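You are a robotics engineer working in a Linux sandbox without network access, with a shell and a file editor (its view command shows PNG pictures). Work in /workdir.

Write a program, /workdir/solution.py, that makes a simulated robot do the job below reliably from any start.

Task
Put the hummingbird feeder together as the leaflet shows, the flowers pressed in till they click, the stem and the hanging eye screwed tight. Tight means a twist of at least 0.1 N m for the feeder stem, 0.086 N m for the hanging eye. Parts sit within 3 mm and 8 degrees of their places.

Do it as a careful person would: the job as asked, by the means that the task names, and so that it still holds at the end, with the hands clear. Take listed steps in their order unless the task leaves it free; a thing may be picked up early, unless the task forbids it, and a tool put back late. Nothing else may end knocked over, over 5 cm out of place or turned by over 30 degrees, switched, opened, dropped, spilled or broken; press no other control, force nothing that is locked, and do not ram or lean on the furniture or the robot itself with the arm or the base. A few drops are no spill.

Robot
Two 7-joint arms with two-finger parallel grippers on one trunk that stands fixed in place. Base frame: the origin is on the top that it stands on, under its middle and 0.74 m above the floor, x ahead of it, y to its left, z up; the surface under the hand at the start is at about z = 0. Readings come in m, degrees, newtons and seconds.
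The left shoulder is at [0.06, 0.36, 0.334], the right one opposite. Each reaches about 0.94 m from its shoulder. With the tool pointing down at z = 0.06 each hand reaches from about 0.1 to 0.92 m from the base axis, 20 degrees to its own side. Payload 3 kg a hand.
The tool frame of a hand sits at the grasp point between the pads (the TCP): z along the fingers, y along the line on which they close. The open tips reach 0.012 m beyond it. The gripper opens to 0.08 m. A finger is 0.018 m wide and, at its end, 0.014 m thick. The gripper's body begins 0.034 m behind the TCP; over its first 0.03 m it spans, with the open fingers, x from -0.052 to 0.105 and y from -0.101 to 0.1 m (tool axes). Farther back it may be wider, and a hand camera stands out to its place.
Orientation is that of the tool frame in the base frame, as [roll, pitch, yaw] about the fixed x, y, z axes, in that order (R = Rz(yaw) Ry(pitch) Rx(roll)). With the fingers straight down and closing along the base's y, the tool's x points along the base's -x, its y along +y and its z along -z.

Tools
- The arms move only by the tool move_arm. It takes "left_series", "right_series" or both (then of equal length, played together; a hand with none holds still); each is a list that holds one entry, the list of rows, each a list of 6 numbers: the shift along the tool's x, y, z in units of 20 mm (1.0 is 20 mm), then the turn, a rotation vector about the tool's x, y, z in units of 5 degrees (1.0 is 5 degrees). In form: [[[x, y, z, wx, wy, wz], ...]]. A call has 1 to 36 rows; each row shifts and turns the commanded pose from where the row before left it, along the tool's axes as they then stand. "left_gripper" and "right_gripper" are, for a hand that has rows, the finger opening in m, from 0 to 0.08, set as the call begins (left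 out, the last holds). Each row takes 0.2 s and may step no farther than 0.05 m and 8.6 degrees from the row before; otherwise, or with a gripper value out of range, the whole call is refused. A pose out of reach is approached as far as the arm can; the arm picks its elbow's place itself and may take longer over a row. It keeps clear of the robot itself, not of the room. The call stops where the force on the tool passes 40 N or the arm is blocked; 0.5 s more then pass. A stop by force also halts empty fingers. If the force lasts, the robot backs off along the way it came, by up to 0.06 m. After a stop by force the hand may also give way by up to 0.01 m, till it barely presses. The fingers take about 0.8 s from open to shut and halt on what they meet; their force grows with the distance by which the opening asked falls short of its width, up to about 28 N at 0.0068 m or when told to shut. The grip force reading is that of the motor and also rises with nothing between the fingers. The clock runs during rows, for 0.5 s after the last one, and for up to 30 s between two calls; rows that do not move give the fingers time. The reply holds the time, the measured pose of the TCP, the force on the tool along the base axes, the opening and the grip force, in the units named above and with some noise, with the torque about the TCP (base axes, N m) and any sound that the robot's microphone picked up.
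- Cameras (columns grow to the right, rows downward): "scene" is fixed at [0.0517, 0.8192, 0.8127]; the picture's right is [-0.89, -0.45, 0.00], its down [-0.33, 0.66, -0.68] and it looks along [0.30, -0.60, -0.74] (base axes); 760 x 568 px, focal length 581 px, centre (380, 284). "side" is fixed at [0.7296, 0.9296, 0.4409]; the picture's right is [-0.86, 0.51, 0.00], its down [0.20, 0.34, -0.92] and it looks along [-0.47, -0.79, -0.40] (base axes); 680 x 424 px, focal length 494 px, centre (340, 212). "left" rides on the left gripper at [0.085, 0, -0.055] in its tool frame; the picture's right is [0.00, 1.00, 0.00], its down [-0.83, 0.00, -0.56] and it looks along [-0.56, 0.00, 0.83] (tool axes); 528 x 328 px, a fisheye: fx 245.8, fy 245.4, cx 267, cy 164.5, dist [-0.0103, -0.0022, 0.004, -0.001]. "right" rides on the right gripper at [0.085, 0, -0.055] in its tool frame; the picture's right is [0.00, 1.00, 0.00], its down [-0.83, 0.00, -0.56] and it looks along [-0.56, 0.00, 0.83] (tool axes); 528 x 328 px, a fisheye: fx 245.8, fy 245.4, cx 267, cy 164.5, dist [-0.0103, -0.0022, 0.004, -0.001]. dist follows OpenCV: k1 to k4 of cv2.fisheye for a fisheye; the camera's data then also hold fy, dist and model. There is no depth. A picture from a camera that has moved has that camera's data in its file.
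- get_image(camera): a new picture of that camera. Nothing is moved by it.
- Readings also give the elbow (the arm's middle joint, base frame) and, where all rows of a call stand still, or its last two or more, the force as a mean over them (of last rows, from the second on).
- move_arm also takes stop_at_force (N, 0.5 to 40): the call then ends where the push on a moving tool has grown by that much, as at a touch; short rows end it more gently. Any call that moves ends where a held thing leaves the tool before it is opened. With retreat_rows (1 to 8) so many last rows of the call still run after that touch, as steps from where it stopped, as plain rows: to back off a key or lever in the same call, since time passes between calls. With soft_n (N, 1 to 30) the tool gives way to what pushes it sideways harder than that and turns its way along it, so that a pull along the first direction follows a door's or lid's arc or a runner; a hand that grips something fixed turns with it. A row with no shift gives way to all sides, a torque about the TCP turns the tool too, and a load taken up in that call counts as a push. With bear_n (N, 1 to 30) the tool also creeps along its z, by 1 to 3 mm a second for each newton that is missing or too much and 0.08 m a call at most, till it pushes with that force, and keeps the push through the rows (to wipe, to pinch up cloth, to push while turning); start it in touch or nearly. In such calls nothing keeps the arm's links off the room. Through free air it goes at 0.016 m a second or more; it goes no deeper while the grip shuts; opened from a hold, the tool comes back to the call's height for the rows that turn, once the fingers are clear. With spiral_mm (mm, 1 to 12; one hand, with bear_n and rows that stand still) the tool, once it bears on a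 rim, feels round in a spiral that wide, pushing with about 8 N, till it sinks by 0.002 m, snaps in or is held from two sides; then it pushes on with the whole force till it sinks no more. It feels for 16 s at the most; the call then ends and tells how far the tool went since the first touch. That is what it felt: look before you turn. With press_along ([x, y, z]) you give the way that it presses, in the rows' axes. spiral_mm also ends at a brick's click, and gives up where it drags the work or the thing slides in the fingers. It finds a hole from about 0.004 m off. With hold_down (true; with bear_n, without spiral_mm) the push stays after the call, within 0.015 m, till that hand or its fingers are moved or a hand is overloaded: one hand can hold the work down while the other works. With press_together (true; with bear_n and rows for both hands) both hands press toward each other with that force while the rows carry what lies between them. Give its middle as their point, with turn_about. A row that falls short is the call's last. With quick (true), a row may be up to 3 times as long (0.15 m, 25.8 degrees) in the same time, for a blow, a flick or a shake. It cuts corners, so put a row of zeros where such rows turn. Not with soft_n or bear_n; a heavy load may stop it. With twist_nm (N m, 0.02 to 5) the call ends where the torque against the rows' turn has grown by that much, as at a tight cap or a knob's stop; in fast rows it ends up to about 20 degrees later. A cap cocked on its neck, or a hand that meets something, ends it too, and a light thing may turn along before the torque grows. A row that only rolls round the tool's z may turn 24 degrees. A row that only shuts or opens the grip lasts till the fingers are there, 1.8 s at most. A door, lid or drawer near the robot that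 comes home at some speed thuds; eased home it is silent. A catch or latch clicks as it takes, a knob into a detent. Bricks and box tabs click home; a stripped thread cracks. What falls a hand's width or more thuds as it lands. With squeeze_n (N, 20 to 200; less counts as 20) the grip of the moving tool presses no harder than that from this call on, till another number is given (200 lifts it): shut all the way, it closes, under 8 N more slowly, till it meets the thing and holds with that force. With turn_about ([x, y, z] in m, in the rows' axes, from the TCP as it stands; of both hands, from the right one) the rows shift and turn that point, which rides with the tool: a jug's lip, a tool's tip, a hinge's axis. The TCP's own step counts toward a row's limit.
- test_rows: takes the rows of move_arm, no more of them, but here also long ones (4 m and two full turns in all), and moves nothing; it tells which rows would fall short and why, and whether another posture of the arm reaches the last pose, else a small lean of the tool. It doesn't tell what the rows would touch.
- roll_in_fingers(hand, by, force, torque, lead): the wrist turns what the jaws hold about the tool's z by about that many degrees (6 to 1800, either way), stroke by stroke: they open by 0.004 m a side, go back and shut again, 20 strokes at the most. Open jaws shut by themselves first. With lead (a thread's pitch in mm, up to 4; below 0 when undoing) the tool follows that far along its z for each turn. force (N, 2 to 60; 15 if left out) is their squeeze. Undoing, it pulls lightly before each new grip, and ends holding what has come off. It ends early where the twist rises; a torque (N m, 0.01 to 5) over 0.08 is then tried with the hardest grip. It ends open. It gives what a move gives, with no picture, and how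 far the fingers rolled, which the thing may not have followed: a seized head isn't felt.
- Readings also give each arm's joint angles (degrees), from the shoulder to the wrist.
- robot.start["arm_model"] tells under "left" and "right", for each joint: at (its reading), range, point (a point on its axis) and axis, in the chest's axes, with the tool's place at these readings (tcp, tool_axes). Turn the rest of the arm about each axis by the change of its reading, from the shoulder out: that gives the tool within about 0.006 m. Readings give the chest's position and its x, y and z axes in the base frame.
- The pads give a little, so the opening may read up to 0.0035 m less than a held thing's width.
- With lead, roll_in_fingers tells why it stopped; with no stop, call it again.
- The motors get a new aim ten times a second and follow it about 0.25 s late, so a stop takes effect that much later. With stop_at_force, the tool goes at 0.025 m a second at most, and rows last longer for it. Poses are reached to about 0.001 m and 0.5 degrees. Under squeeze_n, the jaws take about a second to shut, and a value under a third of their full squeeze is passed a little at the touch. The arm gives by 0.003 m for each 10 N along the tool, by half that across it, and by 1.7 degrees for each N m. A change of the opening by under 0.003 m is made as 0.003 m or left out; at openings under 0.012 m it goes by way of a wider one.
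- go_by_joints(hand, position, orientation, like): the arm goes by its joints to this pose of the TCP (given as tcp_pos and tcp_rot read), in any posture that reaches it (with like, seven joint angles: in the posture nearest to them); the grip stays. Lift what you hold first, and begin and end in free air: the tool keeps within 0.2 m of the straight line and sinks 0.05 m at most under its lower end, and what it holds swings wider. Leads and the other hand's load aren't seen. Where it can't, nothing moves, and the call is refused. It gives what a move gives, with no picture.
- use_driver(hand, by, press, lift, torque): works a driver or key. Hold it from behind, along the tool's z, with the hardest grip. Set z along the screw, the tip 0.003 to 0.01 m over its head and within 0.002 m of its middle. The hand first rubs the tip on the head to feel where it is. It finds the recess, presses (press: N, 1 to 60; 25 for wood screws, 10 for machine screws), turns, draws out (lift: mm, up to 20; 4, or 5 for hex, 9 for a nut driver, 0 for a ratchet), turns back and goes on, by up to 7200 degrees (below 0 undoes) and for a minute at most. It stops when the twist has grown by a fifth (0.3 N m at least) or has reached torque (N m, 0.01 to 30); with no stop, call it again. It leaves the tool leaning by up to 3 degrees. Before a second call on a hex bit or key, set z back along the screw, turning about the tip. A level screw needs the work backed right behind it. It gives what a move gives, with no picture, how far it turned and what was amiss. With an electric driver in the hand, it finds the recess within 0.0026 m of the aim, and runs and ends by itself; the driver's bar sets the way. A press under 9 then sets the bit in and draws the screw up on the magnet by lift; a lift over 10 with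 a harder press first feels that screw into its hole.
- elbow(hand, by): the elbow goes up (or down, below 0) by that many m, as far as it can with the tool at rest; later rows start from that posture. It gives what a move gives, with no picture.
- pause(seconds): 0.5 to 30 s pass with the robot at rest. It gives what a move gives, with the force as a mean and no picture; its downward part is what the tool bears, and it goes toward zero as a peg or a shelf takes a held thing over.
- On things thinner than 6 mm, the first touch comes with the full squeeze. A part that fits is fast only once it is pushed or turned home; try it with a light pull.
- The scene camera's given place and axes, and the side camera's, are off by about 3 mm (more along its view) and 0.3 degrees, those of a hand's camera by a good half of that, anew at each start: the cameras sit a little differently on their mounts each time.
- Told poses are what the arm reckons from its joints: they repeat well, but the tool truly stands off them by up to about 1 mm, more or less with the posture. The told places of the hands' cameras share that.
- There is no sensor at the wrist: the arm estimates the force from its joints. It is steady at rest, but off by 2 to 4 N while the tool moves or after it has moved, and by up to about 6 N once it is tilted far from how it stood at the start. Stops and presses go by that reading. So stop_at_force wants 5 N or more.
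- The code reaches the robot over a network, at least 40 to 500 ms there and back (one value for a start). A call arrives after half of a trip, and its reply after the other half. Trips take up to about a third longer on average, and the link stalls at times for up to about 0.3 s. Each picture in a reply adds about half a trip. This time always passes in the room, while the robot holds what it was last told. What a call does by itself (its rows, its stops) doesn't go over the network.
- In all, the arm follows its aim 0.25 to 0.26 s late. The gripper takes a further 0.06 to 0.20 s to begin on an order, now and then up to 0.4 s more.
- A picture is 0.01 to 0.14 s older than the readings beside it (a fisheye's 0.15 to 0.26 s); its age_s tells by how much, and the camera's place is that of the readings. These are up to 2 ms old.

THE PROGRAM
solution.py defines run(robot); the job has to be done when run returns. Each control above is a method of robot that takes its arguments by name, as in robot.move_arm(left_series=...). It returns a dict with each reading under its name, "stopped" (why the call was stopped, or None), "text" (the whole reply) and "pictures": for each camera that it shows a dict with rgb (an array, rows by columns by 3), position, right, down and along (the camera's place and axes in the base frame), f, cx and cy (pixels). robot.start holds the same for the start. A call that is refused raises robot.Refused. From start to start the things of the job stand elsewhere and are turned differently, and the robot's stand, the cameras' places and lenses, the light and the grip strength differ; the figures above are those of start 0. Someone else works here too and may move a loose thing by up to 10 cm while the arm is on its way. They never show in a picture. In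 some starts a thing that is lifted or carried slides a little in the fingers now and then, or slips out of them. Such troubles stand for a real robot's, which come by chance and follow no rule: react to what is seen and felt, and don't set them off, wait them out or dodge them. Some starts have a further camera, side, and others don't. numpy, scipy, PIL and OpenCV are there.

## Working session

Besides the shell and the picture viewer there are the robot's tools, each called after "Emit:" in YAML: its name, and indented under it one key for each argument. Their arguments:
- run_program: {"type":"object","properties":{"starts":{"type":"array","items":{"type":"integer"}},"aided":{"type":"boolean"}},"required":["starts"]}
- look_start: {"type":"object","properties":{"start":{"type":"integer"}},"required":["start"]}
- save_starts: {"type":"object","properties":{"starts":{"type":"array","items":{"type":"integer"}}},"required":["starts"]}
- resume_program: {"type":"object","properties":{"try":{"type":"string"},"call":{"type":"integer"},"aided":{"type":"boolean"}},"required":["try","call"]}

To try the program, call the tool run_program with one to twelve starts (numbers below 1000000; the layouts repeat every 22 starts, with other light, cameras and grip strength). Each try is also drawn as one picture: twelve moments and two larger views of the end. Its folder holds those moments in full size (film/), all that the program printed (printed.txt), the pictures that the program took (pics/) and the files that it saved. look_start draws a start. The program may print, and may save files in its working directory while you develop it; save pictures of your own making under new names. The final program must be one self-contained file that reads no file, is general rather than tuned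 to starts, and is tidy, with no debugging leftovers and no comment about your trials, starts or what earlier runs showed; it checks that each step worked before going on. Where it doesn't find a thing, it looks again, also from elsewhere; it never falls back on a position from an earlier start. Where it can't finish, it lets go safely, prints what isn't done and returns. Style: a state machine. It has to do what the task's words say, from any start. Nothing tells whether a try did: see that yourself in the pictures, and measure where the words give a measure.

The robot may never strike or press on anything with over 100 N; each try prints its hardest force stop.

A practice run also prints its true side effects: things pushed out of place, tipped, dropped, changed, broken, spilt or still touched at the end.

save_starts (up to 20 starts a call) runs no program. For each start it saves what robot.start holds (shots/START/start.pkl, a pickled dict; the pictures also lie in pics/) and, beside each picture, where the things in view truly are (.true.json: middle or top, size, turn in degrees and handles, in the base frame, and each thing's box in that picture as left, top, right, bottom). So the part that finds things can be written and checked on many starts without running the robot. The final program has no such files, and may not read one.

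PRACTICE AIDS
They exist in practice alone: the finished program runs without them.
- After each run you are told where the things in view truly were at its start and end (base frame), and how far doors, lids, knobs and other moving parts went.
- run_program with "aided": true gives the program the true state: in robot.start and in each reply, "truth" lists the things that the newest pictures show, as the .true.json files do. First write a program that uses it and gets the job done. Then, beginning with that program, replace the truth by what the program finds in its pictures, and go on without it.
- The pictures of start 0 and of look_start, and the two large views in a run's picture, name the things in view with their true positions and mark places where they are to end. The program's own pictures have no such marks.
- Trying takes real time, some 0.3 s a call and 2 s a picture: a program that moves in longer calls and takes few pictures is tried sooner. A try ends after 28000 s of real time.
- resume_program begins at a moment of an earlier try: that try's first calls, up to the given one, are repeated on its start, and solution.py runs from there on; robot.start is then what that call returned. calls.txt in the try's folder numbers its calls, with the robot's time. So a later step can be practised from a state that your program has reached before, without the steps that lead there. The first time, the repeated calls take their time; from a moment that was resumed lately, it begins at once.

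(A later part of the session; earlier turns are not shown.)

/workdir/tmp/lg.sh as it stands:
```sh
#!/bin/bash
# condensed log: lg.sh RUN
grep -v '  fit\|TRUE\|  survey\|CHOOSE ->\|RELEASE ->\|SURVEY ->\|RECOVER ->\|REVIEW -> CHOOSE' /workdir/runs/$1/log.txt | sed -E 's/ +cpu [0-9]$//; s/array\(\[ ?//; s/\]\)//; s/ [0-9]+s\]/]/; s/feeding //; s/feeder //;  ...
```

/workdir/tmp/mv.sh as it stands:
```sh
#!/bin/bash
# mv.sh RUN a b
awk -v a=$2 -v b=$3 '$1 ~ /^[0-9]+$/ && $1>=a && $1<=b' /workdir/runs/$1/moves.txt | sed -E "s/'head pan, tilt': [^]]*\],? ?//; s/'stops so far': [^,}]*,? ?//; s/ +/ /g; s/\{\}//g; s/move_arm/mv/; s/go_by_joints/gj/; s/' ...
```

Emit:
run_program:
  starts: [352,362,364,371,366,365,353,357,374,354,355,356]

```text
start 352: the program ran to its end; ended at 1780 s after 1275 calls; force stops 0; side effects: none; picture: runs/043_start352/film.png
truly, at the start (base frame, m): feeder basin middle [0.214, 0.117, 0.032], turned -170.0 degrees; feeder cover middle [0.22, 0.371, 0.011], turned -176.0 degrees; perch middle [0.338, -0.113, 0.026], turned -90.0 degrees; perch middle [0.484, -0.134, 0.009], turned -71.0 degrees; perch middle [0.408, -0.377, 0.009], turned -153.0 degrees; perch middle [0.342, -0.37, 0.014], turned 53.0 degrees; rain guard middle [0.411, 0.348, 0.024], turned -76.0 degrees; bead middle [0.464, 0.543, 0.009], turned 73.0 degrees; ant moat middle [0.287, 0.542, 0.015], turned -139.0 degrees; feeding flower middle [0.447, 0.06, 0.012], turned 130.0 degrees; feeding flower middle [0.176, -0.184, 0.012], turned 155.0 degrees; feeding flower middle [0.169, -0.317, 0.012], turned -168.0 degrees; feeding flower middle [0.424, -0.007, 0.012], turned -10.0 degrees; feeder stem middle [0.408, -0.168, 0.081], turned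 -90.0 degrees; hanging eye middle [0.567, 0.463, 0.012], turned 135.0 degrees; leaflet middle [0.631, 0.032, 0.133], turned -91.0 degrees
truly, at the end (base frame, m): feeder basin middle [0.215, 0.133, 0.032], turned -170.0 degrees; feeder cover middle [0.215, 0.133, 0.045], turned -170.0 degrees; perch middle [0.233, 0.031, 0.028], turned -80.0 degrees; perch middle [0.197, 0.235, 0.028], turned 100.0 degrees; perch middle [0.113, 0.115, 0.028], turned -170.0 degrees; perch middle [0.317, 0.151, 0.028], turned 10.0 degrees; rain guard middle [0.215, 0.132, 0.126], turned -104.0 degrees; bead middle [0.215, 0.132, 0.159], turned -43.0 degrees; ant moat middle [0.215, 0.132, 0.183], turned -117.0 degrees; feeding flower middle [0.267, 0.142, 0.044], turned 141.0 degrees; feeding flower middle [0.163, 0.124, 0.044], turned 120.0 degrees; feeding flower middle [0.206, 0.185, 0.044], turned -50.0 degrees; feeding flower middle [0.224, 0.081, 0.044], turned 50.0 degrees; feeder stem middle [0.215, 0.133, 0.131], turned 126.0 degrees; hanging eye middle [0.215, 0.133, 0.218], turned -149.0 degrees
seated 14 t 1780 cpu 168 ['319 put_down: the feeder cover has left the fingers', '645 choose: no feeding flower is to be seen', '1008 align: the left arm was stopped: stopped (left hand): the held th', '1010 align: the ant moat has left the fingers'] 4

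start 362: the program ran to its end; ended at 2036 s after 1194 calls; force stops 0; side effects: none; picture: runs/043_start362/film.png
truly, at the start (base frame, m): feeder basin middle [0.256, -0.116, 0.032], turned 174.0 degrees; feeder cover middle [0.164, 0.112, 0.011], turned 93.0 degrees; perch middle [0.251, -0.555, 0.009], turned -168.0 degrees; perch middle [0.529, -0.189, 0.009], turned -46.0 degrees; perch middle [0.204, -0.637, 0.009], turned -169.0 degrees; perch middle [0.194, -0.465, 0.009], turned -138.0 degrees; rain guard middle [0.542, 0.147, 0.024], turned 90.0 degrees; bead middle [0.408, 0.236, 0.009], turned -109.0 degrees; ant moat middle [0.247, 0.384, 0.015], turned -131.0 degrees; feeding flower middle [0.52, -0.109, 0.012], turned 62.0 degrees; feeding flower middle [0.431, -0.101, 0.012], turned 51.0 degrees; feeding flower middle [0.194, -0.368, 0.012], turned 60.0 degrees; feeding flower middle [0.265, -0.266, 0.012], turned 76.0 degrees; feeder stem middle [0.446, -0.37, 0.081], turned -96.0 degrees; hanging eye middle [0.47, 0.002, 0.012], turned -123.0 degrees; drying block middle [0.369, -0.399, 0.013], turned -96.0 degrees
truly, at the end (base frame, m): feeder basin middle [0.263, -0.124, 0.032], turned 174.0 degrees; feeder cover middle [0.263, -0.124, 0.045], turned 84.0 degrees; perch middle [0.16, -0.113, 0.028], turned 174.0 degrees; perch middle [0.366, -0.135, 0.028], turned -6.0 degrees; perch middle [0.274, -0.021, 0.028], turned 84.0 degrees; perch middle [0.252, -0.227, 0.028], turned -96.0 degrees; rain guard middle [0.263, -0.125, 0.126], turned -16.0 degrees; bead middle [0.264, -0.124, 0.159], turned -159.0 degrees; ant moat middle [0.263, -0.125, 0.183], turned -79.0 degrees; feeding flower middle [0.21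, -0.119, 0.044], turned 6.0 degrees; feeding flower middle [0.268, -0.072, 0.044], turned 17.0 degrees; feeding flower middle [0.258, -0.177, 0.044], turned 74.0 degrees; feeding flower middle [0.316, -0.13, 0.044], turned 45.0 degrees; feeder stem middle [0.263, -0.124, 0.131], turned -18.0 degrees; hanging eye middle [0.263, -0.124, 0.218], turned 166.0 degrees; drying block middle [0.369, -0.399, 0.013], turned -96.0 degrees
seated 14 t 2035 cpu 149 ['104 fetch: the fingers missed the perch', '221 align: the perch has left the fingers', '676 fetch: the feeder stem has left the fingers'] 3

start 364: the program ran to its end; ended at 1255 s after 632 calls; force stops 0; side effects: none; picture: runs/043_start364/film.png
truly, at the start (base frame, m): feeder basin middle [0.353, -0.25, 0.032], turned -2.0 degrees; feeder cover middle [0.213, -0.01, 0.011], turned 29.0 degrees; perch middle [0.466, -0.508, 0.014], turned 101.0 degrees; perch middle [0.295, -0.709, 0.009], turned -135.0 degrees; perch middle [0.119, -0.461, 0.009], turned 75.0 degrees; perch middle [0.185, -0.377, 0.009], turned -54.0 degrees; rain guard middle [0.448, 0.003, 0.024], turned -87.0 degrees; bead middle [0.471, 0.235, 0.009], turned 145.0 degrees; ant moat middle [0.31, 0.169, 0.015], turned -127.0 degrees; feeding flower middle [0.361, -0.112, 0.012], turned -118.0 degrees; feeding flower middle [0.502, -0.465, 0.012], turned 73.0 degrees; feeding flower middle [0.223, -0.545, 0.014], turned -122.0 degrees; feeding flower middle [0.172, -0.636, 0.012], turned -114.0 degrees; feeder stem middle [0.408, -0.468, 0.081], turned -90.0 degrees; hanging eye middle [0.422, 0.177, 0.012], turned -166.0 degrees; leaflet middle [0.657, -0.205, 0.133], turned -89.0 degrees
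truly, at the end (base frame, m): feeder basin middle [0.353, -0.249, 0.032], turned -2.0 degrees; feeder cover middle [0.213, -0.01, 0.011], turned 29.0 degrees; perch middle [0.25, -0.245, 0.028], turned 178.0 degrees; perch middle [0.456, -0.254, 0.028], turned -3.0 degrees; perch middle [0.119, -0.461, 0.009], turned 75.0 degrees; perch middle [0.357, -0.146, 0.028], turned 88.0 degrees; rain guard middle [0.448, 0.003, 0.024], turned -87.0 degrees; bead middle [0.471, 0.235, 0.009], turned 145.0 degrees; ant moat middle [0.31, 0.169, 0.015], turned -127.0 degrees; feeding flower middle [0.361, -0.112, 0.012], turned -118.0 degrees; feeding flower middle [0.502, -0.465, 0.012], turned 73.0 degrees; feeding flower middle [0.223, -0.545, 0.014], turned -122.0 degrees; feeding flower middle [0.172, -0.636, 0.012], turned -114.0 degrees; feeder stem middle [0.35, 0.321, 0.075], turned 42.0 degrees; hanging eye middle [0.422, 0.177, 0.012], turned -166.0 degrees; drying block middle [0.335, -0.505, 0.013], turned -90.0 degrees
Not done: 1 x perch
Not done: 1 x feeder cover
Not done: 4 x feeding flower
Not done: 1 x feeder stem
Not done: 1 x rain guard
Not done: 1 x bead
Not done: 1 x ant moat
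Not done: 1 x hanging eye
The last setback: the feeder stem has left the fingers
seated 3 t 1254 cpu 275 ['325 fetch: the feeder stem has left the fingers', '456 put_down: the feeder stem has left the fingers'] 2

start 371: the program ran to its end; ended at 1596 s after 1123 calls; force stops 0; side effects: none; picture: runs/043_start371/film.png
truly, at the start (base frame, m): feeder basin middle [0.347, 0.038, 0.032], turned -89.0 degrees; feeder cover middle [0.289, 0.337, 0.011], turned -75.0 degrees; perch middle [0.096, -0.198, 0.009], turned 180.0 degrees; perch middle [0.419, -0.442, 0.009], turned -64.0 degrees; perch middle [0.115, -0.078, 0.009], turned -56.0 degrees; perch middle [0.186, -0.437, 0.009], turned -159.0 degrees; rain guard middle [0.51, 0.316, 0.024], turned -100.0 degrees; bead middle [0.386, 0.208, 0.009], turned -16.0 degrees; ant moat middle [0.312, 0.485, 0.015], turned -74.0 degrees; feeding flower middle [0.473, -0.238, 0.012], turned -118.0 degrees; feeding flower middle [0.54, -0.064, 0.012], turned -48.0 degrees; feeding flower middle [0.456, -0.135, 0.012], turned -77.0 degrees; feeding flower middle [0.196, -0.261, 0.012], turned 25.0 degrees; feeder stem middle [0.406, -0.205, 0.081], turned -90.0 degrees; hanging eye middle [0.388, 0.483, 0.012], turned -72.0 degrees; leaflet middle [0.679, -0.044, 0.133], turned -89.0 degrees
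truly, at the end (base frame, m): feeder basin middle [0.358, 0.033, 0.032], turned -89.0 degrees; feeder cover middle [0.359, 0.033, 0.045], turned 1.0 degrees; perch middle [0.462, 0.034, 0.028], turned 1.0 degrees; perch middle [0.255, 0.031, 0.028], turned -179.0 degrees; perch middle [0.357, 0.136, 0.028], turned 91.0 degrees; perch middle [0.36, -0.071, 0.028], turned -89.0 degrees; rain guard middle [0.359, 0.033, 0.126], turned 148.0 degrees; bead middle [0.359, 0.033, 0.159], turned 12.0 degrees; ant moat middle [0.358, 0.033, 0.183], turned 13.0 degrees; feeding flower middle [0.412, 0.033, 0.044], turned -150.0 degrees; feeding flower middle [0.306, 0.032, 0.044], turned 13.0 degrees; feeding flower middle [0.359, 0.086, 0.044], turned -40.0 degrees; feeding flower middle [0.36, -0.02, 0.044], turned 102.0 degrees; feeder stem middle [0.358, 0.033, 0.131], turned -6.0 degrees; hanging eye middle [0.358, 0.033, 0.218], turned -164.0 degrees
seated 14 t 1596 cpu 139 ['461 fetch: the fingers missed the feeding flower', '880 inspect: the hanging eye cannot be made out'] 2

start 366: the program ran to its end; ended at 1705 s after 1100 calls; force stops 0; side effects: none; picture: runs/043_start366/film.png
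truly, at the start (base frame, m): feeder basin middle [0.449, -0.106, 0.032], turned -2.0 degrees; feeder cover middle [0.169, 0.123, 0.011], turned -14.0 degrees; perch middle [0.185, -0.057, 0.009], turned -11.0 degrees; perch middle [0.112, -0.176, 0.009], turned 100.0 degrees; perch middle [0.294, -0.296, 0.009], turned 20.0 degrees; perch middle [0.394, -0.601, 0.014], turned 138.0 degrees; rain guard middle [0.54, 0.192, 0.024], turned 11.0 degrees; bead middle [0.406, 0.063, 0.009], turned 27.0 degrees; ant moat middle [0.376, 0.15, 0.015], turned -111.0 degrees; feeding flower middle [0.282, -0.176, 0.012], turned 141.0 degrees; feeding flower middle [0.234, -0.573, 0.012], turned 156.0 degrees; feeding flower middle [0.581, -0.534, 0.012], turned -130.0 degrees; feeding flower middle [0.383, -0.254, 0.012], turned -37.0 degrees; feeder stem middle [0.531, -0.376, 0.081], turned -90.0 degrees; hanging eye middle [0.191, 0.32, 0.012], turned 0.0 degrees; drying block middle [0.459, -0.413, 0.013], turned -90.0 degrees
truly, at the end (base frame, m): feeder basin middle [0.447, -0.118, 0.032], turned -2.0 degrees; feeder cover middle [0.447, -0.118, 0.045], turned -2.0 degrees; perch middle [0.444, -0.222, 0.028], turned -92.0 degrees; perch middle [0.451, -0.014, 0.028], turned 88.0 degrees; perch middle [0.551, -0.122, 0.028], turned -2.0 degrees; perch middle [0.344, -0.115, 0.028], turned 178.0 degrees; rain guard middle [0.448, -0.118, 0.126], turned -34.0 degrees; bead middle [0.448, -0.119, 0.159], turned 24.0 degrees; ant moat middle [0.447, -0.118, 0.183], turned -113.0 degrees; feeding flower middle [0.394, -0.116, 0.044], turned 109.0 degrees; feeding flower middle [0.445, -0.171, 0.044], turned -142.0 degrees; feeding flower middle [0.449, -0.065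, 0.044], turned -64.0 degrees; feeding flower middle [0.5, -0.121, 0.044], turned 6.0 degrees; feeder stem middle [0.447, -0.118, 0.131], turned 0.0 degrees; hanging eye middle [0.447, -0.118, 0.218], turned -180.0 degrees; drying block middle [0.459, -0.413, 0.013], turned -90.0 degrees
seated 14 t 1705 cpu 138 [] 0

start 365: the program ran to its end; ended at 1846 s after 1326 calls; force stops 0; side effects: none; picture: runs/043_start365/film.png
truly, at the start (base frame, m): feeder basin middle [0.212, 0.053, 0.032], turned 75.0 degrees; feeder cover middle [0.284, 0.281, 0.011], turned 177.0 degrees; perch middle [0.449, 0.026, 0.009], turned 168.0 degrees; perch middle [0.491, -0.282, 0.014], turned 133.0 degrees; perch middle [0.315, -0.452, 0.014], turned 157.0 degrees; perch middle [0.523, -0.191, 0.009], turned -54.0 degrees; rain guard middle [0.452, 0.242, 0.024], turned 91.0 degrees; bead middle [0.343, 0.517, 0.009], turned 107.0 degrees; ant moat middle [0.63, 0.365, 0.015], turned 176.0 degrees; feeding flower middle [0.397, -0.077, 0.012], turned -15.0 degrees; feeding flower middle [0.196, -0.316, 0.012], turned 113.0 degrees; feeding flower middle [0.398, -0.022, 0.012], turned 156.0 degrees; feeding flower middle [0.473, -0.435, 0.012], turned -81.0 degrees; feeder stem middle [0.431, -0.241, 0.081], turned -86.0 degrees; hanging eye middle [0.565, 0.267, 0.012], turned -88.0 degrees; leaflet middle [0.677, 0.013, 0.133], turned -88.0 degrees
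truly, at the end (base frame, m): feeder basin middle [0.229, 0.084, 0.032], turned 74.0 degrees; feeder cover middle [0.229, 0.084, 0.045], turned -15.0 degrees; perch middle [0.201, -0.016, 0.028], turned -106.0 degrees; perch middle [0.13, 0.112, 0.028], turned 164.0 degrees; perch middle [0.257, 0.184, 0.028], turned 74.0 degrees; perch middle [0.329, 0.056, 0.028], turned -16.0 degrees; rain guard middle [0.229, 0.083, 0.126], turned 111.0 degrees; bead middle [0.23, 0.084, 0.159], turned -3.0 degrees; ant moat middle [0.23, 0.084, 0.183], turned 152.0 degrees; feeding flower middle [0.243, 0.135, 0.044], turned 123.0 degrees; feeding flower middle [0.178, 0.098, 0.044], turned 95.0 degrees; feeding flower middle [0.215, 0.033, 0.044], turned 144.0 degrees; feeding flower middle [0.28, 0.07, 0.044], turned -105.0 degrees; feeder stem middle [0.229, 0.084, 0.131], turned 85.0 degrees; hanging eye middle [0.229, 0.084, 0.218], turned -143.0 degrees
seated 14 t 1846 cpu 201 ['388 put_down: the feeding flower has left the fingers', '498 fetch: the fingers missed the feeding flower', '547 hand_over: the feeding flower has left the fingers', '696 fetch: the feeder stem has left the fingers', '906 align: the feeder cannot be made out'] 7

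start 353: the program ran to its end; ended at 1439 s after 1008 calls; force stops 0; side effects: none; picture: runs/043_start353/film.png
truly, at the start (base frame, m): feeder basin middle [0.219, 0.169, 0.032], turned 160.0 degrees; feeder cover middle [0.262, 0.422, 0.011], turned -103.0 degrees; perch middle [0.136, -0.143, 0.009], turned 68.0 degrees; perch middle [0.415, 0.073, 0.009], turned -25.0 degrees; perch middle [0.529, -0.064, 0.009], turned -34.0 degrees; perch middle [0.474, -0.225, 0.009], turned -43.0 degrees; rain guard middle [0.46, 0.408, 0.024], turned -94.0 degrees; bead middle [0.63, 0.6, 0.009], turned -91.0 degrees; ant moat middle [0.261, 0.612, 0.015], turned 23.0 degrees; feeding flower middle [0.477, 0.18, 0.012], turned 70.0 degrees; feeding flower middle [0.332, 0.002, 0.012], turned 172.0 degrees; feeding flower middle [0.167, -0.036, 0.012], turned -15.0 degrees; feeding flower middle [0.188, -0.291, 0.012], turned -136.0 degrees; feeder stem middle [0.408, -0.118, 0.081], turned -90.0 degrees; hanging eye middle [0.452, 0.529, 0.012], turned -127.0 degrees; leaflet middle [0.667, 0.103, 0.133], turned -93.0 degrees
truly, at the end (base frame, m): feeder basin middle [0.258, 0.158, 0.032], turned 160.0 degrees; feeder cover middle [0.258, 0.158, 0.045], turned -110.0 degrees; perch middle [0.161, 0.194, 0.028], turned 160.0 degrees; perch middle [0.223, 0.061, 0.028], turned -110.0 degrees; perch middle [0.356, 0.123, 0.028], turned -20.0 degrees; perch middle [0.294, 0.256, 0.028], turned 70.0 degrees; rain guard middle [0.259, 0.159, 0.126], turned -130.0 degrees; bead middle [0.259, 0.159, 0.159], turned -71.0 degrees; ant moat middle [0.259, 0.159, 0.183], turned -76.0 degrees; feeding flower middle [0.276, 0.208, 0.044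], turned 79.0 degrees; feeding flower middle [0.24, 0.109, 0.044], turned 160.0 degrees; feeding flower middle [0.308, 0.14, 0.044], turned 10.0 degrees; feeding flower middle [0.208, 0.177, 0.044], turned -170.0 degrees; feeder stem middle [0.258, 0.158, 0.131], turned 122.0 degrees; hanging eye middle [0.258, 0.158, 0.218], turned -147.0 degrees
seated 14 t 1438 cpu 106 [] 0

start 357: the program ran to its end; ended at 1741 s after 1172 calls; force stops 0; side effects: none; picture: runs/043_start357/film.png
truly, at the start (base frame, m): feeder basin middle [0.354, 0.107, 0.032], turned -174.0 degrees; feeder cover middle [0.292, 0.314, 0.011], turned 91.0 degrees; perch middle [0.338, -0.113, 0.026], turned -90.0 degrees; perch middle [0.501, -0.105, 0.009], turned -59.0 degrees; perch middle [0.417, -0.056, 0.021], turned -42.0 degrees; perch middle [0.24, -0.367, 0.009], turned -29.0 degrees; rain guard middle [0.486, 0.324, 0.024], turned -95.0 degrees; bead middle [0.513, 0.18, 0.009], turned -173.0 degrees; ant moat middle [0.533, 0.511, 0.015], turned 17.0 degrees; feeding flower middle [0.199, -0.212, 0.012], turned 119.0 degrees; feeding flower middle [0.316, -0.385, 0.012], turned 34.0 degrees; feeding flower middle [0.484, -0.203, 0.012], turned -74.0 degrees; feeding flower middle [0.217, -0.045, 0.012], turned 38.0 degrees; feeder stem middle [0.408, -0.168, 0.081], turned -90.0 degrees; hanging eye middle [0.218, 0.427, 0.012], turned -153.0 degrees; drying block middle [0.335, -0.205, 0.013], turned -90.0 degrees
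truly, at the end (base frame, m): feeder basin middle [0.364, 0.109, 0.032], turned -174.0 degrees; feeder cover middle [0.364, 0.109, 0.045], turned 96.0 degrees; perch middle [0.375, 0.006, 0.028], turned -84.0 degrees; perch middle [0.261, 0.097, 0.028], turned -174.0 degrees; perch middle [0.467, 0.121, 0.028], turned 6.0 degrees; perch middle [0.352, 0.212, 0.028], turned 96.0 degrees; rain guard middle [0.364, 0.11, 0.126], turned -163.0 degrees; bead middle [0.363, 0.11, 0.159], turned -156.0 degrees; ant moat middle [0.363, 0.109, 0.183], turned 5.0 degrees; feeding flower middle [0.311, 0.103, 0.044], turned -164.0 degrees; feeding flower middle [0.358, 0.161, 0.044], turned 147.0 degrees; feeding flower middle [0.417, 0.115, 0.044], turned 19.0 degrees; feeding flower middle [0.37, 0.056, 0.044], turned 29.0 degrees; feeder stem middle [0.364, 0.109, 0.131], turned -82.0 degrees; hanging eye middle [0.364, 0.109, 0.218], turned -178.0 degrees
seated 14 t 1741 cpu 140 [] 0

start 374: the program ran to its end; ended at 1887 s after 1298 calls; force stops 2, the hardest at 40 N; side effects: none; picture: runs/043_start374/film.png
truly, at the start (base frame, m): feeder basin middle [0.214, 0.117, 0.032], turned -170.0 degrees; feeder cover middle [0.22, 0.371, 0.011], turned -176.0 degrees; perch middle [0.338, -0.113, 0.026], turned -90.0 degrees; perch middle [0.484, -0.134, 0.009], turned -71.0 degrees; perch middle [0.408, -0.378, 0.009], turned -153.0 degrees; perch middle [0.342, -0.37, 0.014], turned 53.0 degrees; rain guard middle [0.411, 0.348, 0.024], turned -76.0 degrees; bead middle [0.464, 0.543, 0.009], turned 73.0 degrees; ant moat middle [0.287, 0.542, 0.015], turned -139.0 degrees; feeding flower middle [0.447, 0.06, 0.012], turned 130.0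 degrees; feeding flower middle [0.176, -0.184, 0.012], turned 155.0 degrees; feeding flower middle [0.169, -0.317, 0.012], turned -168.0 degrees; feeding flower middle [0.424, -0.007, 0.012], turned -10.0 degrees; feeder stem middle [0.408, -0.168, 0.081], turned -90.0 degrees; hanging eye middle [0.567, 0.463, 0.012], turned 135.0 degrees; leaflet middle [0.631, 0.031, 0.133], turned -91.0 degrees
truly, at the end (base frame, m): feeder basin middle [0.23, 0.138, 0.032], turned 173.0 degrees; feeder cover middle [0.23, 0.137, 0.045], turned -97.0 degrees; perch middle [0.218, 0.035, 0.028], turned -97.0 degrees; perch middle [0.333, 0.126, 0.028], turned -7.0 degrees; perch middle [0.241, 0.241, 0.028], turned 83.0 degrees; perch middle [0.127, 0.149, 0.028], turned 173.0 degrees; rain guard middle [0.23, 0.137, 0.126], turned -137.0 degrees; bead middle [0.23, 0.138, 0.159], turned -34.0 degrees; ant moat middle [0.229, 0.138, 0.183], turned 87.0 degrees; feeding flower middle [0.223, 0.084, 0.044], turned 154.0 degrees; feeding flower middle [0.177, 0.143, 0.044], turned 83.0 degrees; feeding flower middle [0.236, 0.19, 0.044], turned 180.0 degrees; feeding flower middle [0.282, 0.131, 0.044], turned -98.0 degrees; feeder stem middle [0.23, 0.138, 0.131], turned 70.0 degrees; hanging eye middle [0.23, 0.138, 0.218], turned 9.0 degrees
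seated 14 t 1887 cpu 182 ['281 put_down: the feeder cover has left the fingers', '980 hand_over: the hanging eye has left the fingers', '1023 put_down: the hanging eye has left the fingers'] 3

start 354: the program ran to its end; ended at 1371 s after 952 calls; force stops 0; side effects: none; picture: runs/043_start354/film.png
truly, at the start (base frame, m): feeder basin middle [0.347, 0.003, 0.032], turned -99.0 degrees; feeder cover middle [0.131, 0.155, 0.011], turned -86.0 degrees; perch middle [0.338, -0.213, 0.026], turned -90.0 degrees; perch middle [0.335, -0.499, 0.009], turned -25.0 degrees; perch middle [0.506, -0.23, 0.009], turned 101.0 degrees; perch middle [0.511, -0.135, 0.009], turned -99.0 degrees; rain guard middle [0.363, 0.229, 0.024], turned -61.0 degrees; bead middle [0.343, 0.372, 0.009], turned -159.0 degrees; ant moat middle [0.363, 0.49, 0.015], turned -167.0 degrees; feeding flower middle [0.192, -0.121, 0.012], turned 140.0 degrees; feeding flower middle [0.477, -0.321, 0.012], turned 42.0 degrees; feeding flower middle [0.235, -0.476, 0.012], turned 117.0 degrees; feeding flower middle [0.171, -0.212, 0.012], turned -86.0 degrees; feeder stem middle [0.408, -0.268, 0.081], turned -90.0 degrees; hanging eye middle [0.478, 0.404, 0.012], turned 70.0 degrees; leaflet middle [0.682, 0.052, 0.133], turned -90.0 degrees
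truly, at the end (base frame, m): feeder basin middle [0.354, 0.002, 0.032], turned -99.0 degrees; feeder cover middle [0.354, 0.002, 0.045], turned -100.0 degrees; perch middle [0.251, 0.017, 0.028], turned 171.0 degrees; perch middle [0.456, -0.014, 0.028], turned -9.0 degrees; perch middle [0.37, 0.104, 0.028], turned 81.0 degrees; perch middle [0.338, -0.1, 0.028], turned -99.0 degrees; rain guard middle [0.354, 0.002, 0.126], turned -101.0 degrees; bead middle [0.355, 0.002, 0.159], turned -139.0 degrees; ant moat middle [0.354, 0.002, 0.183], turned -107.0 degrees; feeding flower middle [0.406, -0.007, 0.044], turned 160.0 degrees; feeding flower middle [0.345, -0.051, 0.044], turned 69.0 degrees; feeding flower middle [0.363, 0.054, 0.044], turned -29.0 degrees; feeding flower middle [0.301, 0.011, 0.044], turned -119.0 degrees; feeder stem middle [0.354, 0.002, 0.131], turned 61.0 degrees; hanging eye middle [0.354, 0.002, 0.218], turned -167.0 degrees
seated 14 t 1371 cpu 106 ['626 align: the feeder cannot be made out', '631 align: the feeder cannot be made out'] 2

start 355: the program ran to its end; ended at 1599 s after 1026 calls; force stops 0; side effects: none; picture: runs/043_start355/film.png
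truly, at the start (base frame, m): feeder basin middle [0.329, 0.118, 0.032], turned 5.0 degrees; feeder cover middle [0.312, 0.381, 0.011], turned -158.0 degrees; perch middle [0.498, 0.114, 0.009], turned 7.0 degrees; perch middle [0.316, -0.401, 0.009], turned -80.0 degrees; perch middle [0.118, -0.16, 0.009], turned -86.0 degrees; perch middle [0.402, -0.345, 0.014], turned 152.0 degrees; rain guard middle [0.557, 0.44, 0.024], turned -86.0 degrees; bead middle [0.303, 0.633, 0.009], turned -153.0 degrees; ant moat middle [0.409, 0.634, 0.015], turned 91.0 degrees; feeding flower middle [0.466, -0.039, 0.014], turned 21.0 degrees; feeding flower middle [0.342, -0.325, 0.012], turned -81.0 degrees; feeding flower middle [0.472, -0.109, 0.012], turned 159.0 degrees; feeding flower middle [0.232, -0.256, 0.012], turned -46.0 degrees; feeder stem middle [0.425, -0.115, 0.081], turned -91.0 degrees; hanging eye middle [0.505, 0.563, 0.012], turned -30.0 degrees; leaflet middle [0.674, 0.11, 0.133], turned -90.0 degrees
truly, at the end (base frame, m): feeder basin middle [0.336, 0.122, 0.032], turned 5.0 degrees; feeder cover middle [0.336, 0.122, 0.045], turned -175.0 degrees; perch middle [0.345, 0.019, 0.028], turned -85.0 degrees; perch middle [0.326, 0.225, 0.028], turned 95.0 degrees; perch middle [0.232, 0.113, 0.028], turned -175.0 degrees; perch middle [0.439, 0.131, 0.028], turned 5.0 degrees; rain guard middle [0.335, 0.121, 0.126], turned 148.0 degrees; ant moat middle [0.335, 0.122, 0.183], turned 12.0 degrees; feeding flower middle [0.34, 0.069, 0.044], turned 143.0 degrees; feeding flower middle [0.283, 0.118, 0.044], turned -22.0 degrees; feeding flower middle [0.332, 0.175, 0.044], turned 69.0 degrees; feeding flower middle [0.389, 0.126, 0.044], turned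 -104.0 degrees; feeder stem middle [0.336, 0.122, 0.131], turned 16.0 degrees; hanging eye middle [0.336, 0.122, 0.218], turned -168.0 degrees
seated 14 t 1599 cpu 123 ['183 align: the right arm has no way for its next move'] 1

start 356: the program ran to its end; ended at 1313 s after 969 calls; force stops 0; side effects: none; picture: runs/043_start356/film.png
truly, at the start (base frame, m): feeder basin middle [0.34, 0.201, 0.032], turned -91.0 degrees; feeder cover middle [0.114, 0.521, 0.011], turned -167.0 degrees; perch middle [0.515, -0.002, 0.009], turned 67.0 degrees; perch middle [0.376, -0.284, 0.009], turned 108.0 degrees; perch middle [0.542, -0.219, 0.009], turned -48.0 degrees; perch middle [0.192, -0.082, 0.009], turned 88.0 degrees; rain guard middle [0.404, 0.436, 0.024], turned -15.0 degrees; bead middle [0.177, 0.648, 0.009], turned -60.0 degrees; ant moat middle [0.351, 0.674, 0.015], turned 59.0 degrees; feeding flower middle [0.195, -0.19, 0.012], turned -155.0 degrees; feeding flower middle [0.296, 0.054, 0.012], turned -153.0 degrees; feeding flower middle [0.413, 0.057, 0.012], turned -141.0 degrees; feeding flower middle [0.483, -0.111, 0.012], turned -125.0 degrees; feeder stem middle [0.408, -0.068, 0.081], turned -90.0 degrees; hanging eye middle [0.484, 0.57, 0.012], turned -27.0 degrees; leaflet middle [0.675, 0.182, 0.133], turned -92.0 degrees
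truly, at the end (base frame, m): feeder basin middle [0.342, 0.209, 0.032], turned -91.0 degrees; feeder cover middle [0.342, 0.209, 0.045], turned 89.0 degrees; perch middle [0.446, 0.208, 0.028], turned -1.0 degrees; perch middle [0.343, 0.313, 0.028], turned 89.0 degrees; perch middle [0.238, 0.21, 0.028], turned 179.0 degrees; perch middle [0.341, 0.105, 0.028], turned -91.0 degrees; rain guard middle [0.342, 0.209, 0.126], turned -86.0 degrees; bead middle [0.342, 0.21, 0.159], turned -143.0 degrees; ant moat middle [0.342, 0.209, 0.183], turned -56.0 degrees; feeding flower middle [0.342, 0.262, 0.044], turned -42.0 degrees; feeding flower middle [0.341, 0.156, 0.044], turned 163.0 degrees; feeding flower middle [0.395, 0.208, 0.044], turned 169.0 degrees; feeding flower middle [0.289, 0.21, 0.044], turned 108.0 degrees; feeder stem middle [0.342, 0.209, 0.131], turned 33.0 degrees; hanging eye middle [0.342, 0.209, 0.218], turned -155.0 degrees; short herb box middle [0.407, -0.887, 0.086], turned -90.0 degrees
seated 14 t 1313 cpu 94 [] 0
```

```bash
cd /workdir; tmp/lg.sh 043_start364 230; python tmp/chk.py 043 | cut -c1-200
```

```text
[33] I(perch, 0.18, -0.38, 0.01, tilt 36) [33] FETCH -> MAKE_ROOM None [33] MAKE_ROOM -> CHOOSE [43] I(perch, 0.47, -0.51, 0.01, tilt 90) [54] FETCH -> HAND_OVER right [72] HAND_OVER -> ALIGN [84] A [85] In [91] ok
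[99] I(perch, 0.12, -0.46, 0.01, tilt 33) [99] FETCH -> MAKE_ROOM left [99] MAKE_ROOM -> CHOOSE [105] I(perch, 0.29, -0.71, 0.01, tilt 35) [116] Fright [129] A [130] In [136] ok
[143] I(perch, 0.18, -0.38, 0.01, tilt 36) [143] FETCH -> MAKE_ROOM right [143] MAKE_ROOM -> INSPECT [153] I(stem, 0.41, -0.47, 0.05, tilt 0) [163] FETCH -> RAKE right [173] RAKE -> PUT_DOWN [180] PUT_DOWN -> INSPECT [187] INSPECT -> CHOOSE (stem, 0.56, -0.61, 0.04, tilt 0) [194] I(perch, 0.2 , -0.47, 0.01, tilt 34) [204] Fright [218] A [219] In [225] ok
[235] I(perch, 0.12, -0.46, 0.01, tilt 35) [235] FETCH -> MAKE_ROOM right [235] MAKE_ROOM -> INSPECT [242] I(stem, 0.56, -0.61, 0.04, tilt 0) [252] FETCH -> PUT_DOWN right cpu 16 [258] PUT_DOWN -> INSPECT [265] INSPECT -> CHOOSE (stem, 0.56, -0.61, 0.04, tilt 0) [272] I(perch, 0.12, -0.46, 0.01, tilt 36) [272] FETCH -> MAKE_ROOM right [272] MAKE_ROOM -> INSPECT [279] I(stem, 0.56, -0.61, 0.04, tilt 0) [289] FETCH -> PUT_DOWN right cpu 18 [295] PUT_DOWN -> INSPECT [302] INSPECT -> CHOOSE (stem, 0.56, -0.67, 0.04, tilt 0) [309] I(perch, 0.12, -0.46, 0.01, tilt 36) [309] FETCH -> MAKE_ROOM right [309] MAKE_ROOM -> INSPECT [317] I(stem, 0.56, -0.67, 0.04, tilt 0) [325] FETCH SETBACK the stem has left the fingers  [359] I(perch, 0.12, -0.46, 0.01, tilt 34) [359] FETCH -> MAKE_ROOM right [359] MAKE_ROOM -> INSPECT [367] I(stem, 0.56, -0.67, 0.04, tilt 0) [378] FETCH -> PUT_DOWN right cpu 18 [384] PUT_DOWN -> INSPECT [391] INSPECT -> CHOOSE (stem, 0.56, -0.73, 0.04, tilt 0) [398] I(perch, 0.12, -0.46, 0.01, tilt 35) [398] FETCH -> MAKE_ROOM right [398] MAKE_ROOM -> INSPECT [405] I(stem, 0.56, -0.73, 0.04, tilt 0) [416] FETCH -> PUT_DOWN right cpu 18 [422] PUT_DOWN -> INSPECT [429] INSPECT -> CHOOSE (stem, 0.56, -0.67, 0.04, tilt 0) [436] I(perch, 0.12,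 -0.46, 0.01, tilt 35) [436] FETCH -> MAKE_ROOM right [436] MAKE_ROOM -> INSPECT [444] I(stem, 0.56, -0.67, 0.04, tilt 0) [455] FETCH -> PUT_DOWN right cpu 18 [456] PUT_DOWN SETBACK the stem has left the fingers  [489] I(perch, 0.12, -0.46, 0.01, tilt 37) [489] FETCH -> MAKE_ROOM right [489] MAKE_ROOM -> INSPECT [497] I(stem, 0.56, -0.64, 0.04, tilt 0) [507] FETCH -> PUT_DOWN right cpu 18 [513] PUT_DOWN -> INSPECT [520] INSPECT -> CHOOSE (stem, 0.56, -0.61, 0.04, tilt 0) [527] I(perch, 0.12, -0.46, 0.01, tilt 36) [527] FETCH -> MAKE_ROOM right [527] MAKE_ROOM -> INSPECT [534] I(stem, 0.56, -0.61, 0.04, tilt 0) [544] FETCH -> PUT_DOWN right cpu 20 [550] PUT_DOWN -> INSPECT [557] INSPECT -> CHOOSE (stem, 0.56, -0.73, 0.04, tilt 0) [564] I(perch, 0.12, -0.46, 0.01, tilt 35) [564] FETCH -> MAKE_ROOM right [564] MAKE_ROOM -> INSPECT [571] I(stem, 0.56, -0.73, 0.04, tilt 0) [581] FETCH -> PUT_DOWN right cpu 22 [589] PUT_DOWN -> INSPECT [596] INSPECT -> CHOOSE (stem, 0.29, 0.32, 0.04, tilt 0) [604] I(perch, 0.12, -0.46, 0.01, tilt 35) [604] FETCH -> MAKE_ROOM right [604] MAKE_ROOM -> INSPECT [613] I(stem, 0.29, 0.32, 0.04, tilt 1) [623] FETCH -> PUT_DOWN right cpu 16 [630] PUT_DOWN -> INSPECT [632] FINISH -> DONE 
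043_start352 {'snap': 4} extra screws 0 tests 0 insert calls [30]
043_start353 {'snap': 4} extra screws 0 tests 0 insert calls [8, 9]
043_start354 {'snap': 4} extra screws 0 tests 0 insert calls [5]
043_start355 {'snap': 4} extra screws 0 tests 0 insert calls [8, 17]
043_start356 {'snap': 4} extra screws 0 tests 0 insert calls [4, 4, 3]
043_start357 {'snap': 4} extra screws 0 tests 0 insert calls [30, 3, 9]
043_start362 {'thud': 1, 'snap': 4} extra screws 0 tests 0 insert calls [3]
043_start364 {} extra screws 0 tests 0 insert calls []
043_start365 {'thud': 1, 'snap': 4} extra screws 0 tests 0 insert calls [6, 3]
043_start366 {'snap': 4} extra screws 0 tests 0 insert calls [18]
043_start371 {'snap': 4} extra screws 0 tests 0 insert calls [6, 7]
043_start374 {'thud': 2, 'snap': 4} extra screws 1 tests 0 insert calls [6, 3]
```

```bash
cd /workdir; tmp/mv.sh 043_start364 319 326 220; echo; tmp/mv.sh 043_start362 670 677 220; echo; tmp/mv.sh 043_start365 690 697 220; echo; tmp/mv.sh 043_start352 306 320 220; echo; tmp/mv.sh 043_start374 270 282 220
```

```text
319 pause {seconds: 0.5} 
321 mv right {right_gripper: 0.0218} [ 560.7 -669.5 156.5] F [0.8 1.7 0.8] M [-0.3 0.16 0.01] gap 22.1 0.1 
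322 mv right {stop_at_force: 10} [ 560.8 -669.5 125.7] F [ 1. -0.2 1.6] M [-0.12 0.04 0.01] gap 22.1 0.0 
323 mv right {squeeze_n: 20, right_gripper: 0.0} [ 560.8 -669.5 125.8] F [ 1. -0.3 1.6] M [-0.11 0.04 0.01] gap 5.9 21.0 
324 mv right  [ 560.3 -669.3 133.7] F [ 1.3 -0.8 -1.7] M [-0.07 0.08 -0.01] gap 5.9 20.7 
325 mv right {squeeze_n: 200} [ 559.6 -669. 196.1] F [-0.1 -0.4 -0.9] M [-0.17 -0.06 -0.22] gap 0.0 32.9 stopped in row 3 (right hand): the held thing left the tool; the comma {stopped in row 3 (right hand): the held thi
326 mv right  [ 559.6 -669. 196.1] F [ 0.3 -1.1 -0.8] M [-0.07 -0.08 -0.1 ] gap 0.0 32.0 

670 pause {seconds: 0.5} 
672 mv right {right_gripper: 0.0218} [229.1 180.2 156.3] F [ 0.8 -0.8 -1.1] M [0.08 0.15 0.04] gap 21.6 0.2 
673 mv right {stop_at_force: 10} [228.8 180.3 126.4] F [ 1.4 -0.1 0.7] M [0.05 0.03 0.14] gap 21.6 0.1 
674 mv right {squeeze_n: 20, right_gripper: 0.0} [228.8 180.2 126.5] F [1.5 0.2 0.6] M [0.02 0.05 0.14] gap 6.0 23.2 
675 mv right  [229.5 180.2 134.2] F [ 2.2 -1.2 -1.7] M [ 0.04 0.12 -0.13] gap 6.0 23.4 
676 mv right {squeeze_n: 200} [229.6 180.2 196.6] F [ 1.2 -0.4 -0.8] M [ 0.1 0.12 -0.17] gap 0.0 18.5 stopped in row 3 (right hand): the held thing left the tool; the comma {stopped in row 3 (right hand): the held thing 
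677 mv right  [229.5 180.3 196.5] F [ 1.4 -0.4 -0.9] M [ 0.11 0.14 -0.18] gap 0.0 17.9 

690 pause {seconds: 0.5} 
692 mv left {left_gripper: 0.0218} [ 431.9 -240.6 161.8] F [-0.2 -0.8 1.2] M [ 0.07 -0.01 0.14] gap 21.4 0.0 
693 mv left {stop_at_force: 10} [ 431.6 -240.6 132. ] F [ 0.6 -1.1 1.3] M [-0.03 0.16 -0.04] gap 21.4 0.1 
694 mv left {squeeze_n: 20, left_gripper: 0.0} [ 431.6 -240.6 132.1] F [ 0.6 -1. 1.1] M [-0.03 0.19 -0.04] gap 5.9 18.0 
695 mv left  [ 431.4 -240.3 139.6] F [ 0.2 -1.2 -1.2] M [0.09 0.2 0.12] gap 5.9 18.0 
696 mv left {squeeze_n: 200} [ 431.9 -240.2 202.5] F [-0.1 -0.6 0.8] M [-0.16 0.02 0.02] gap 0.0 23.2 stopped in row 3 (left hand): the held thing left the tool; the comman {stopped in row 3 (left hand): the held thing l
697 mv left  [ 431.7 -240.1 202.3] F [ 0.2 -0.2 1. ] M [-0.17 0.05 -0.02] gap 0.0 23.7 

306 gj right  [262.3 297.2 110.2] F [1.1 0.3 0.3] M [ 0.11 -0.06 0.32] gap 79.5 0.2 
307 pause {seconds: 0.5} 
309 gj right  [301.8 290. 77.9] F [ 2.1 -1.8 -0.2] M [0.09 0.13 0.2 ] gap 79.5 0.0 
310 gj right  [265.3 362.2 166.7] F [ 0.8 -0.1 -1.2] M [ 0.08 0.09 -0.06] gap 79.5 0.0 
311 gj right  [265.1 362.2 77.6] F [ 2.4 1.1 -0.7] M [-0.03 0.39 0.24] gap 79.5 0.0 
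312 pause {seconds: 0.5} 
314 mv right {right_gripper: 0.05} [239.9 367.4 46.7] F [2.2 0.1 0.7] M [-0.03 0.11 0.15] gap 49.6 0.1 
315 mv right {stop_at_force: 10} [220.9 371.2 22.5] F [ 2.7 0.3 -2.3] M [0.16 0.36 0.16] gap 49.6 0.0 
316 mv right {squeeze_n: 20, right_gripper: 0.0} [220.8 371. 22.3] F [ 4.3 0.7 -1.1] M [0.1 0.38 0.2 ] gap 33.7 19.8 
317 mv right  [221.4 370.7 31. ] F [ 2.2 1.6 -2.5] M [-0.03 0.26 0.12] gap 33.7 19.1 
318 mv right {squeeze_n: 200} [220.8 371.5 93.7] F [ 3.4 -2. -1.4] M [ 0.17 0.29 -0.22] gap 20.0 0.1 stopped in row 3 (right hand): the held thing left the tool; the comma {stopped in row 3 (right hand): the held thing l
319 gj right  [492.8 36.9 372. ] F [1.4 0.7 0.5] M [0.08 0.2 0.01] gap 0.0 25.7 
320 mv right  [492.8 37.1 371.9] F [1.4 0.8 0.5] M [0.06 0.2 0. ] gap 0.0 25.8 

271 gj right  [300.4 289.8 77.8] F [-0.4 -1.3 0.4] M [ 0.22 -0.04 -0.05] gap 80.1 0.0 
272 gj right  [264.9 362.5 167.2] F [-1.3 -1.2 0.6] M [ 0.18 -0.04 -0.12] gap 80.1 0.0 
273 gj right  [264.9 362. 76.8] F [-1.3 -1.4 0.2] M [ 0.26 -0.14 -0.2 ] gap 80.1 0.1 
274 pause {seconds: 0.5} 
276 mv right {right_gripper: 0.05} [239.6 367.8 46.8] F [-1.4 -0.9 1.7] M [ 0.25 -0.08 -0.07] gap 50.1 0.0 
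277 mv right {stop_at_force: 10} [221.1 371.5 23.4] F [-1.5 -0.8 1. ] M [ 0.12 -0.13 0.03] gap 50.1 0.0 
278 mv right {squeeze_n: 20, right_gripper: 0.0} [221.1 371.5 23.4] F [-1.5 -0.6 1.1] M [ 0.06 -0.14 0.03] gap 33.6 18.1 
279 mv right  [220.7 370.6 30.8] F [-1.8 -0.7 -1.3] M [0.14 0.01 0.02] gap 33.6 18.1 
280 mv right {squeeze_n: 200} [220.5 370.6 93.5] F [-1.5 -0.8 0.7] M [ 0.04 -0.14 -0.05] gap 17.4 0.0 stopped in row 3 (right hand): the held thing left the tool; the comma {stopped in row 3 (right hand): the held thing 
281 gj right  [220.6 370.7 93.9] F [-2.2 -1.2 1.4] M [ 0.12 -0.26 -0.08] gap 0.0 17.6 stopped (right hand): the held thing left the tool; the commanded pose {stopped (right hand): the held thing left the tool; the comman
282 mv right  [220.4 370.7 93.7] F [-2.2 -1.5 1.3] M [ 0.14 -0.23 -0.11] gap 0.0 18.3 
```

```bash
cd /workdir; for d in runs/03[3-6]_* runs/040_* runs/043_*; do n=$(grep -c "held thing left" $d/moves.txt); m=$(grep -c "SETBACK.*left the fingers" $d/log.txt); k=$(grep -c "fingers missed" $d/log.txt); [ $n$m$k != 000 ] && echo -n "${d:5}: left $n/$m missed $k; "; done; echo; tmp/mv.sh 043_start362 99 105 200; tmp/mv.sh 043_start371 456 462 200; tmp/mv.sh 043_start365 493 499 200
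```

```text
033_start114: left 1/1 missed 0; 033_start131: left 2/2 missed 0; 035_start220: left 4/4 missed 0; 035_start231: left 1/1 missed 0; 035_start232: left 0/0 missed 1; 036_start311: left 0/0 missed 1; 036_start313: left 1/1 missed 0; 036_start318: left 1/1 missed 0; 040_start330: left 0/0 missed 1; 040_start341: left 1/1 missed 0; 040_start342: left 2/2 missed 0; 043_start352: left 2/2 missed 0; 043_start356: left 1/0 missed 0; 043_start362: left 2/2 missed 1; 043_start364: left 2/2 missed 0; 043_start365: left 3/3 missed 1; 043_start371: left 1/0 missed 1; 043_start374: left 5/3 missed 0; 
99 gj right  [ 211.4 -475.7 89.1] F [ 0.9 -0.6 -0.1] M [ 0.03 -0.08 -0.09] gap 80.1 0.0 
100 pause {seconds: 0.5} 
102 mv right {right_gripper: 0.03} [ 202.3 -476.1 50.1] F [-0.2 -1.3 1.1] M [ 0.27 -0.1 0.06] gap 29.7 0.2 
103 mv right {stop_at_force: 10} [ 195.5 -476.8 21.6] F [0.6 0.4 0.4] M [0.13 0.03 0.14] gap 29.7 0.2 
104 mv right {squeeze_n: 20, right_gripper: 0.0} [ 195.3 -476.6 21.6] F [ 0.6 0.6 -0.9] M [ 0.15 -0.02 0.07] gap 0.0 8.4 
105 mv right  [ 196.1 -477. 21.7] F [ 0.2 -0.2 -0.5] M [0.13 0.03 0. ] gap 0.0 8.3 
456 gj left  [ 476.1 -249.8 96.3] F [-0.3 -0.3 -0.5] M [ 0.05 0.32 -0.14] gap 80.2 0.0 
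457 pause {seconds: 0.5} 
459 mv left {left_gripper: 0.0294} [ 474.8 -241.2 56.7] F [-0.2 -2. 0. ] M [-0.02 0.12 -0.08] gap 29.3 0.0 
460 mv left {stop_at_force: 10} [ 473.1 -236.4 27. ] F [-0.1 -1. 1.4] M [ 0.24 0.25 -0.02] gap 29.3 0.0 
461 mv left {squeeze_n: 20, left_gripper: 0.0} [ 473.2 -236.6 26.9] F [-0.5 -0.8 1.8] M [ 0.19 0.27 -0.06] gap 0.0 25.1 
462 mv left  [ 473.2 -236.6 26.9] F [-0.3 -0.9 1.8] M [ 0.19 0.29 -0.06] gap 0.0 24.8 
493 gj right  [486.9 103.2 83.8] F [ 0.9 0.8 -2.7] M [-0.27 0.09 0.19] gap 79.9 0.1 
494 pause {seconds: 0.5} 
496 mv right {right_gripper: 0.024} [480.9 84.3 49.1] F [-0.4 1. -0.3] M [-0.21 0.12 0.18] gap 23.8 0.2 
497 mv right {stop_at_force: 10} [476.3 71.2 22.3] F [ 0.9 1.7 -0.1] M [-0.32 -0.01 0.26] gap 23.8 0.1 
498 mv right {squeeze_n: 20, right_gripper: 0.0} [476.3 71.2 22.2] F [1.2 1.7 0.3] M [-0.31 0.03 0.22] gap 0.0 0.0 
499 mv right  [476.3 71.3 22.2] F [1.3 1.7 0.2] M [-0.31 0.04 0.23] gap 0.0 0.1 
```

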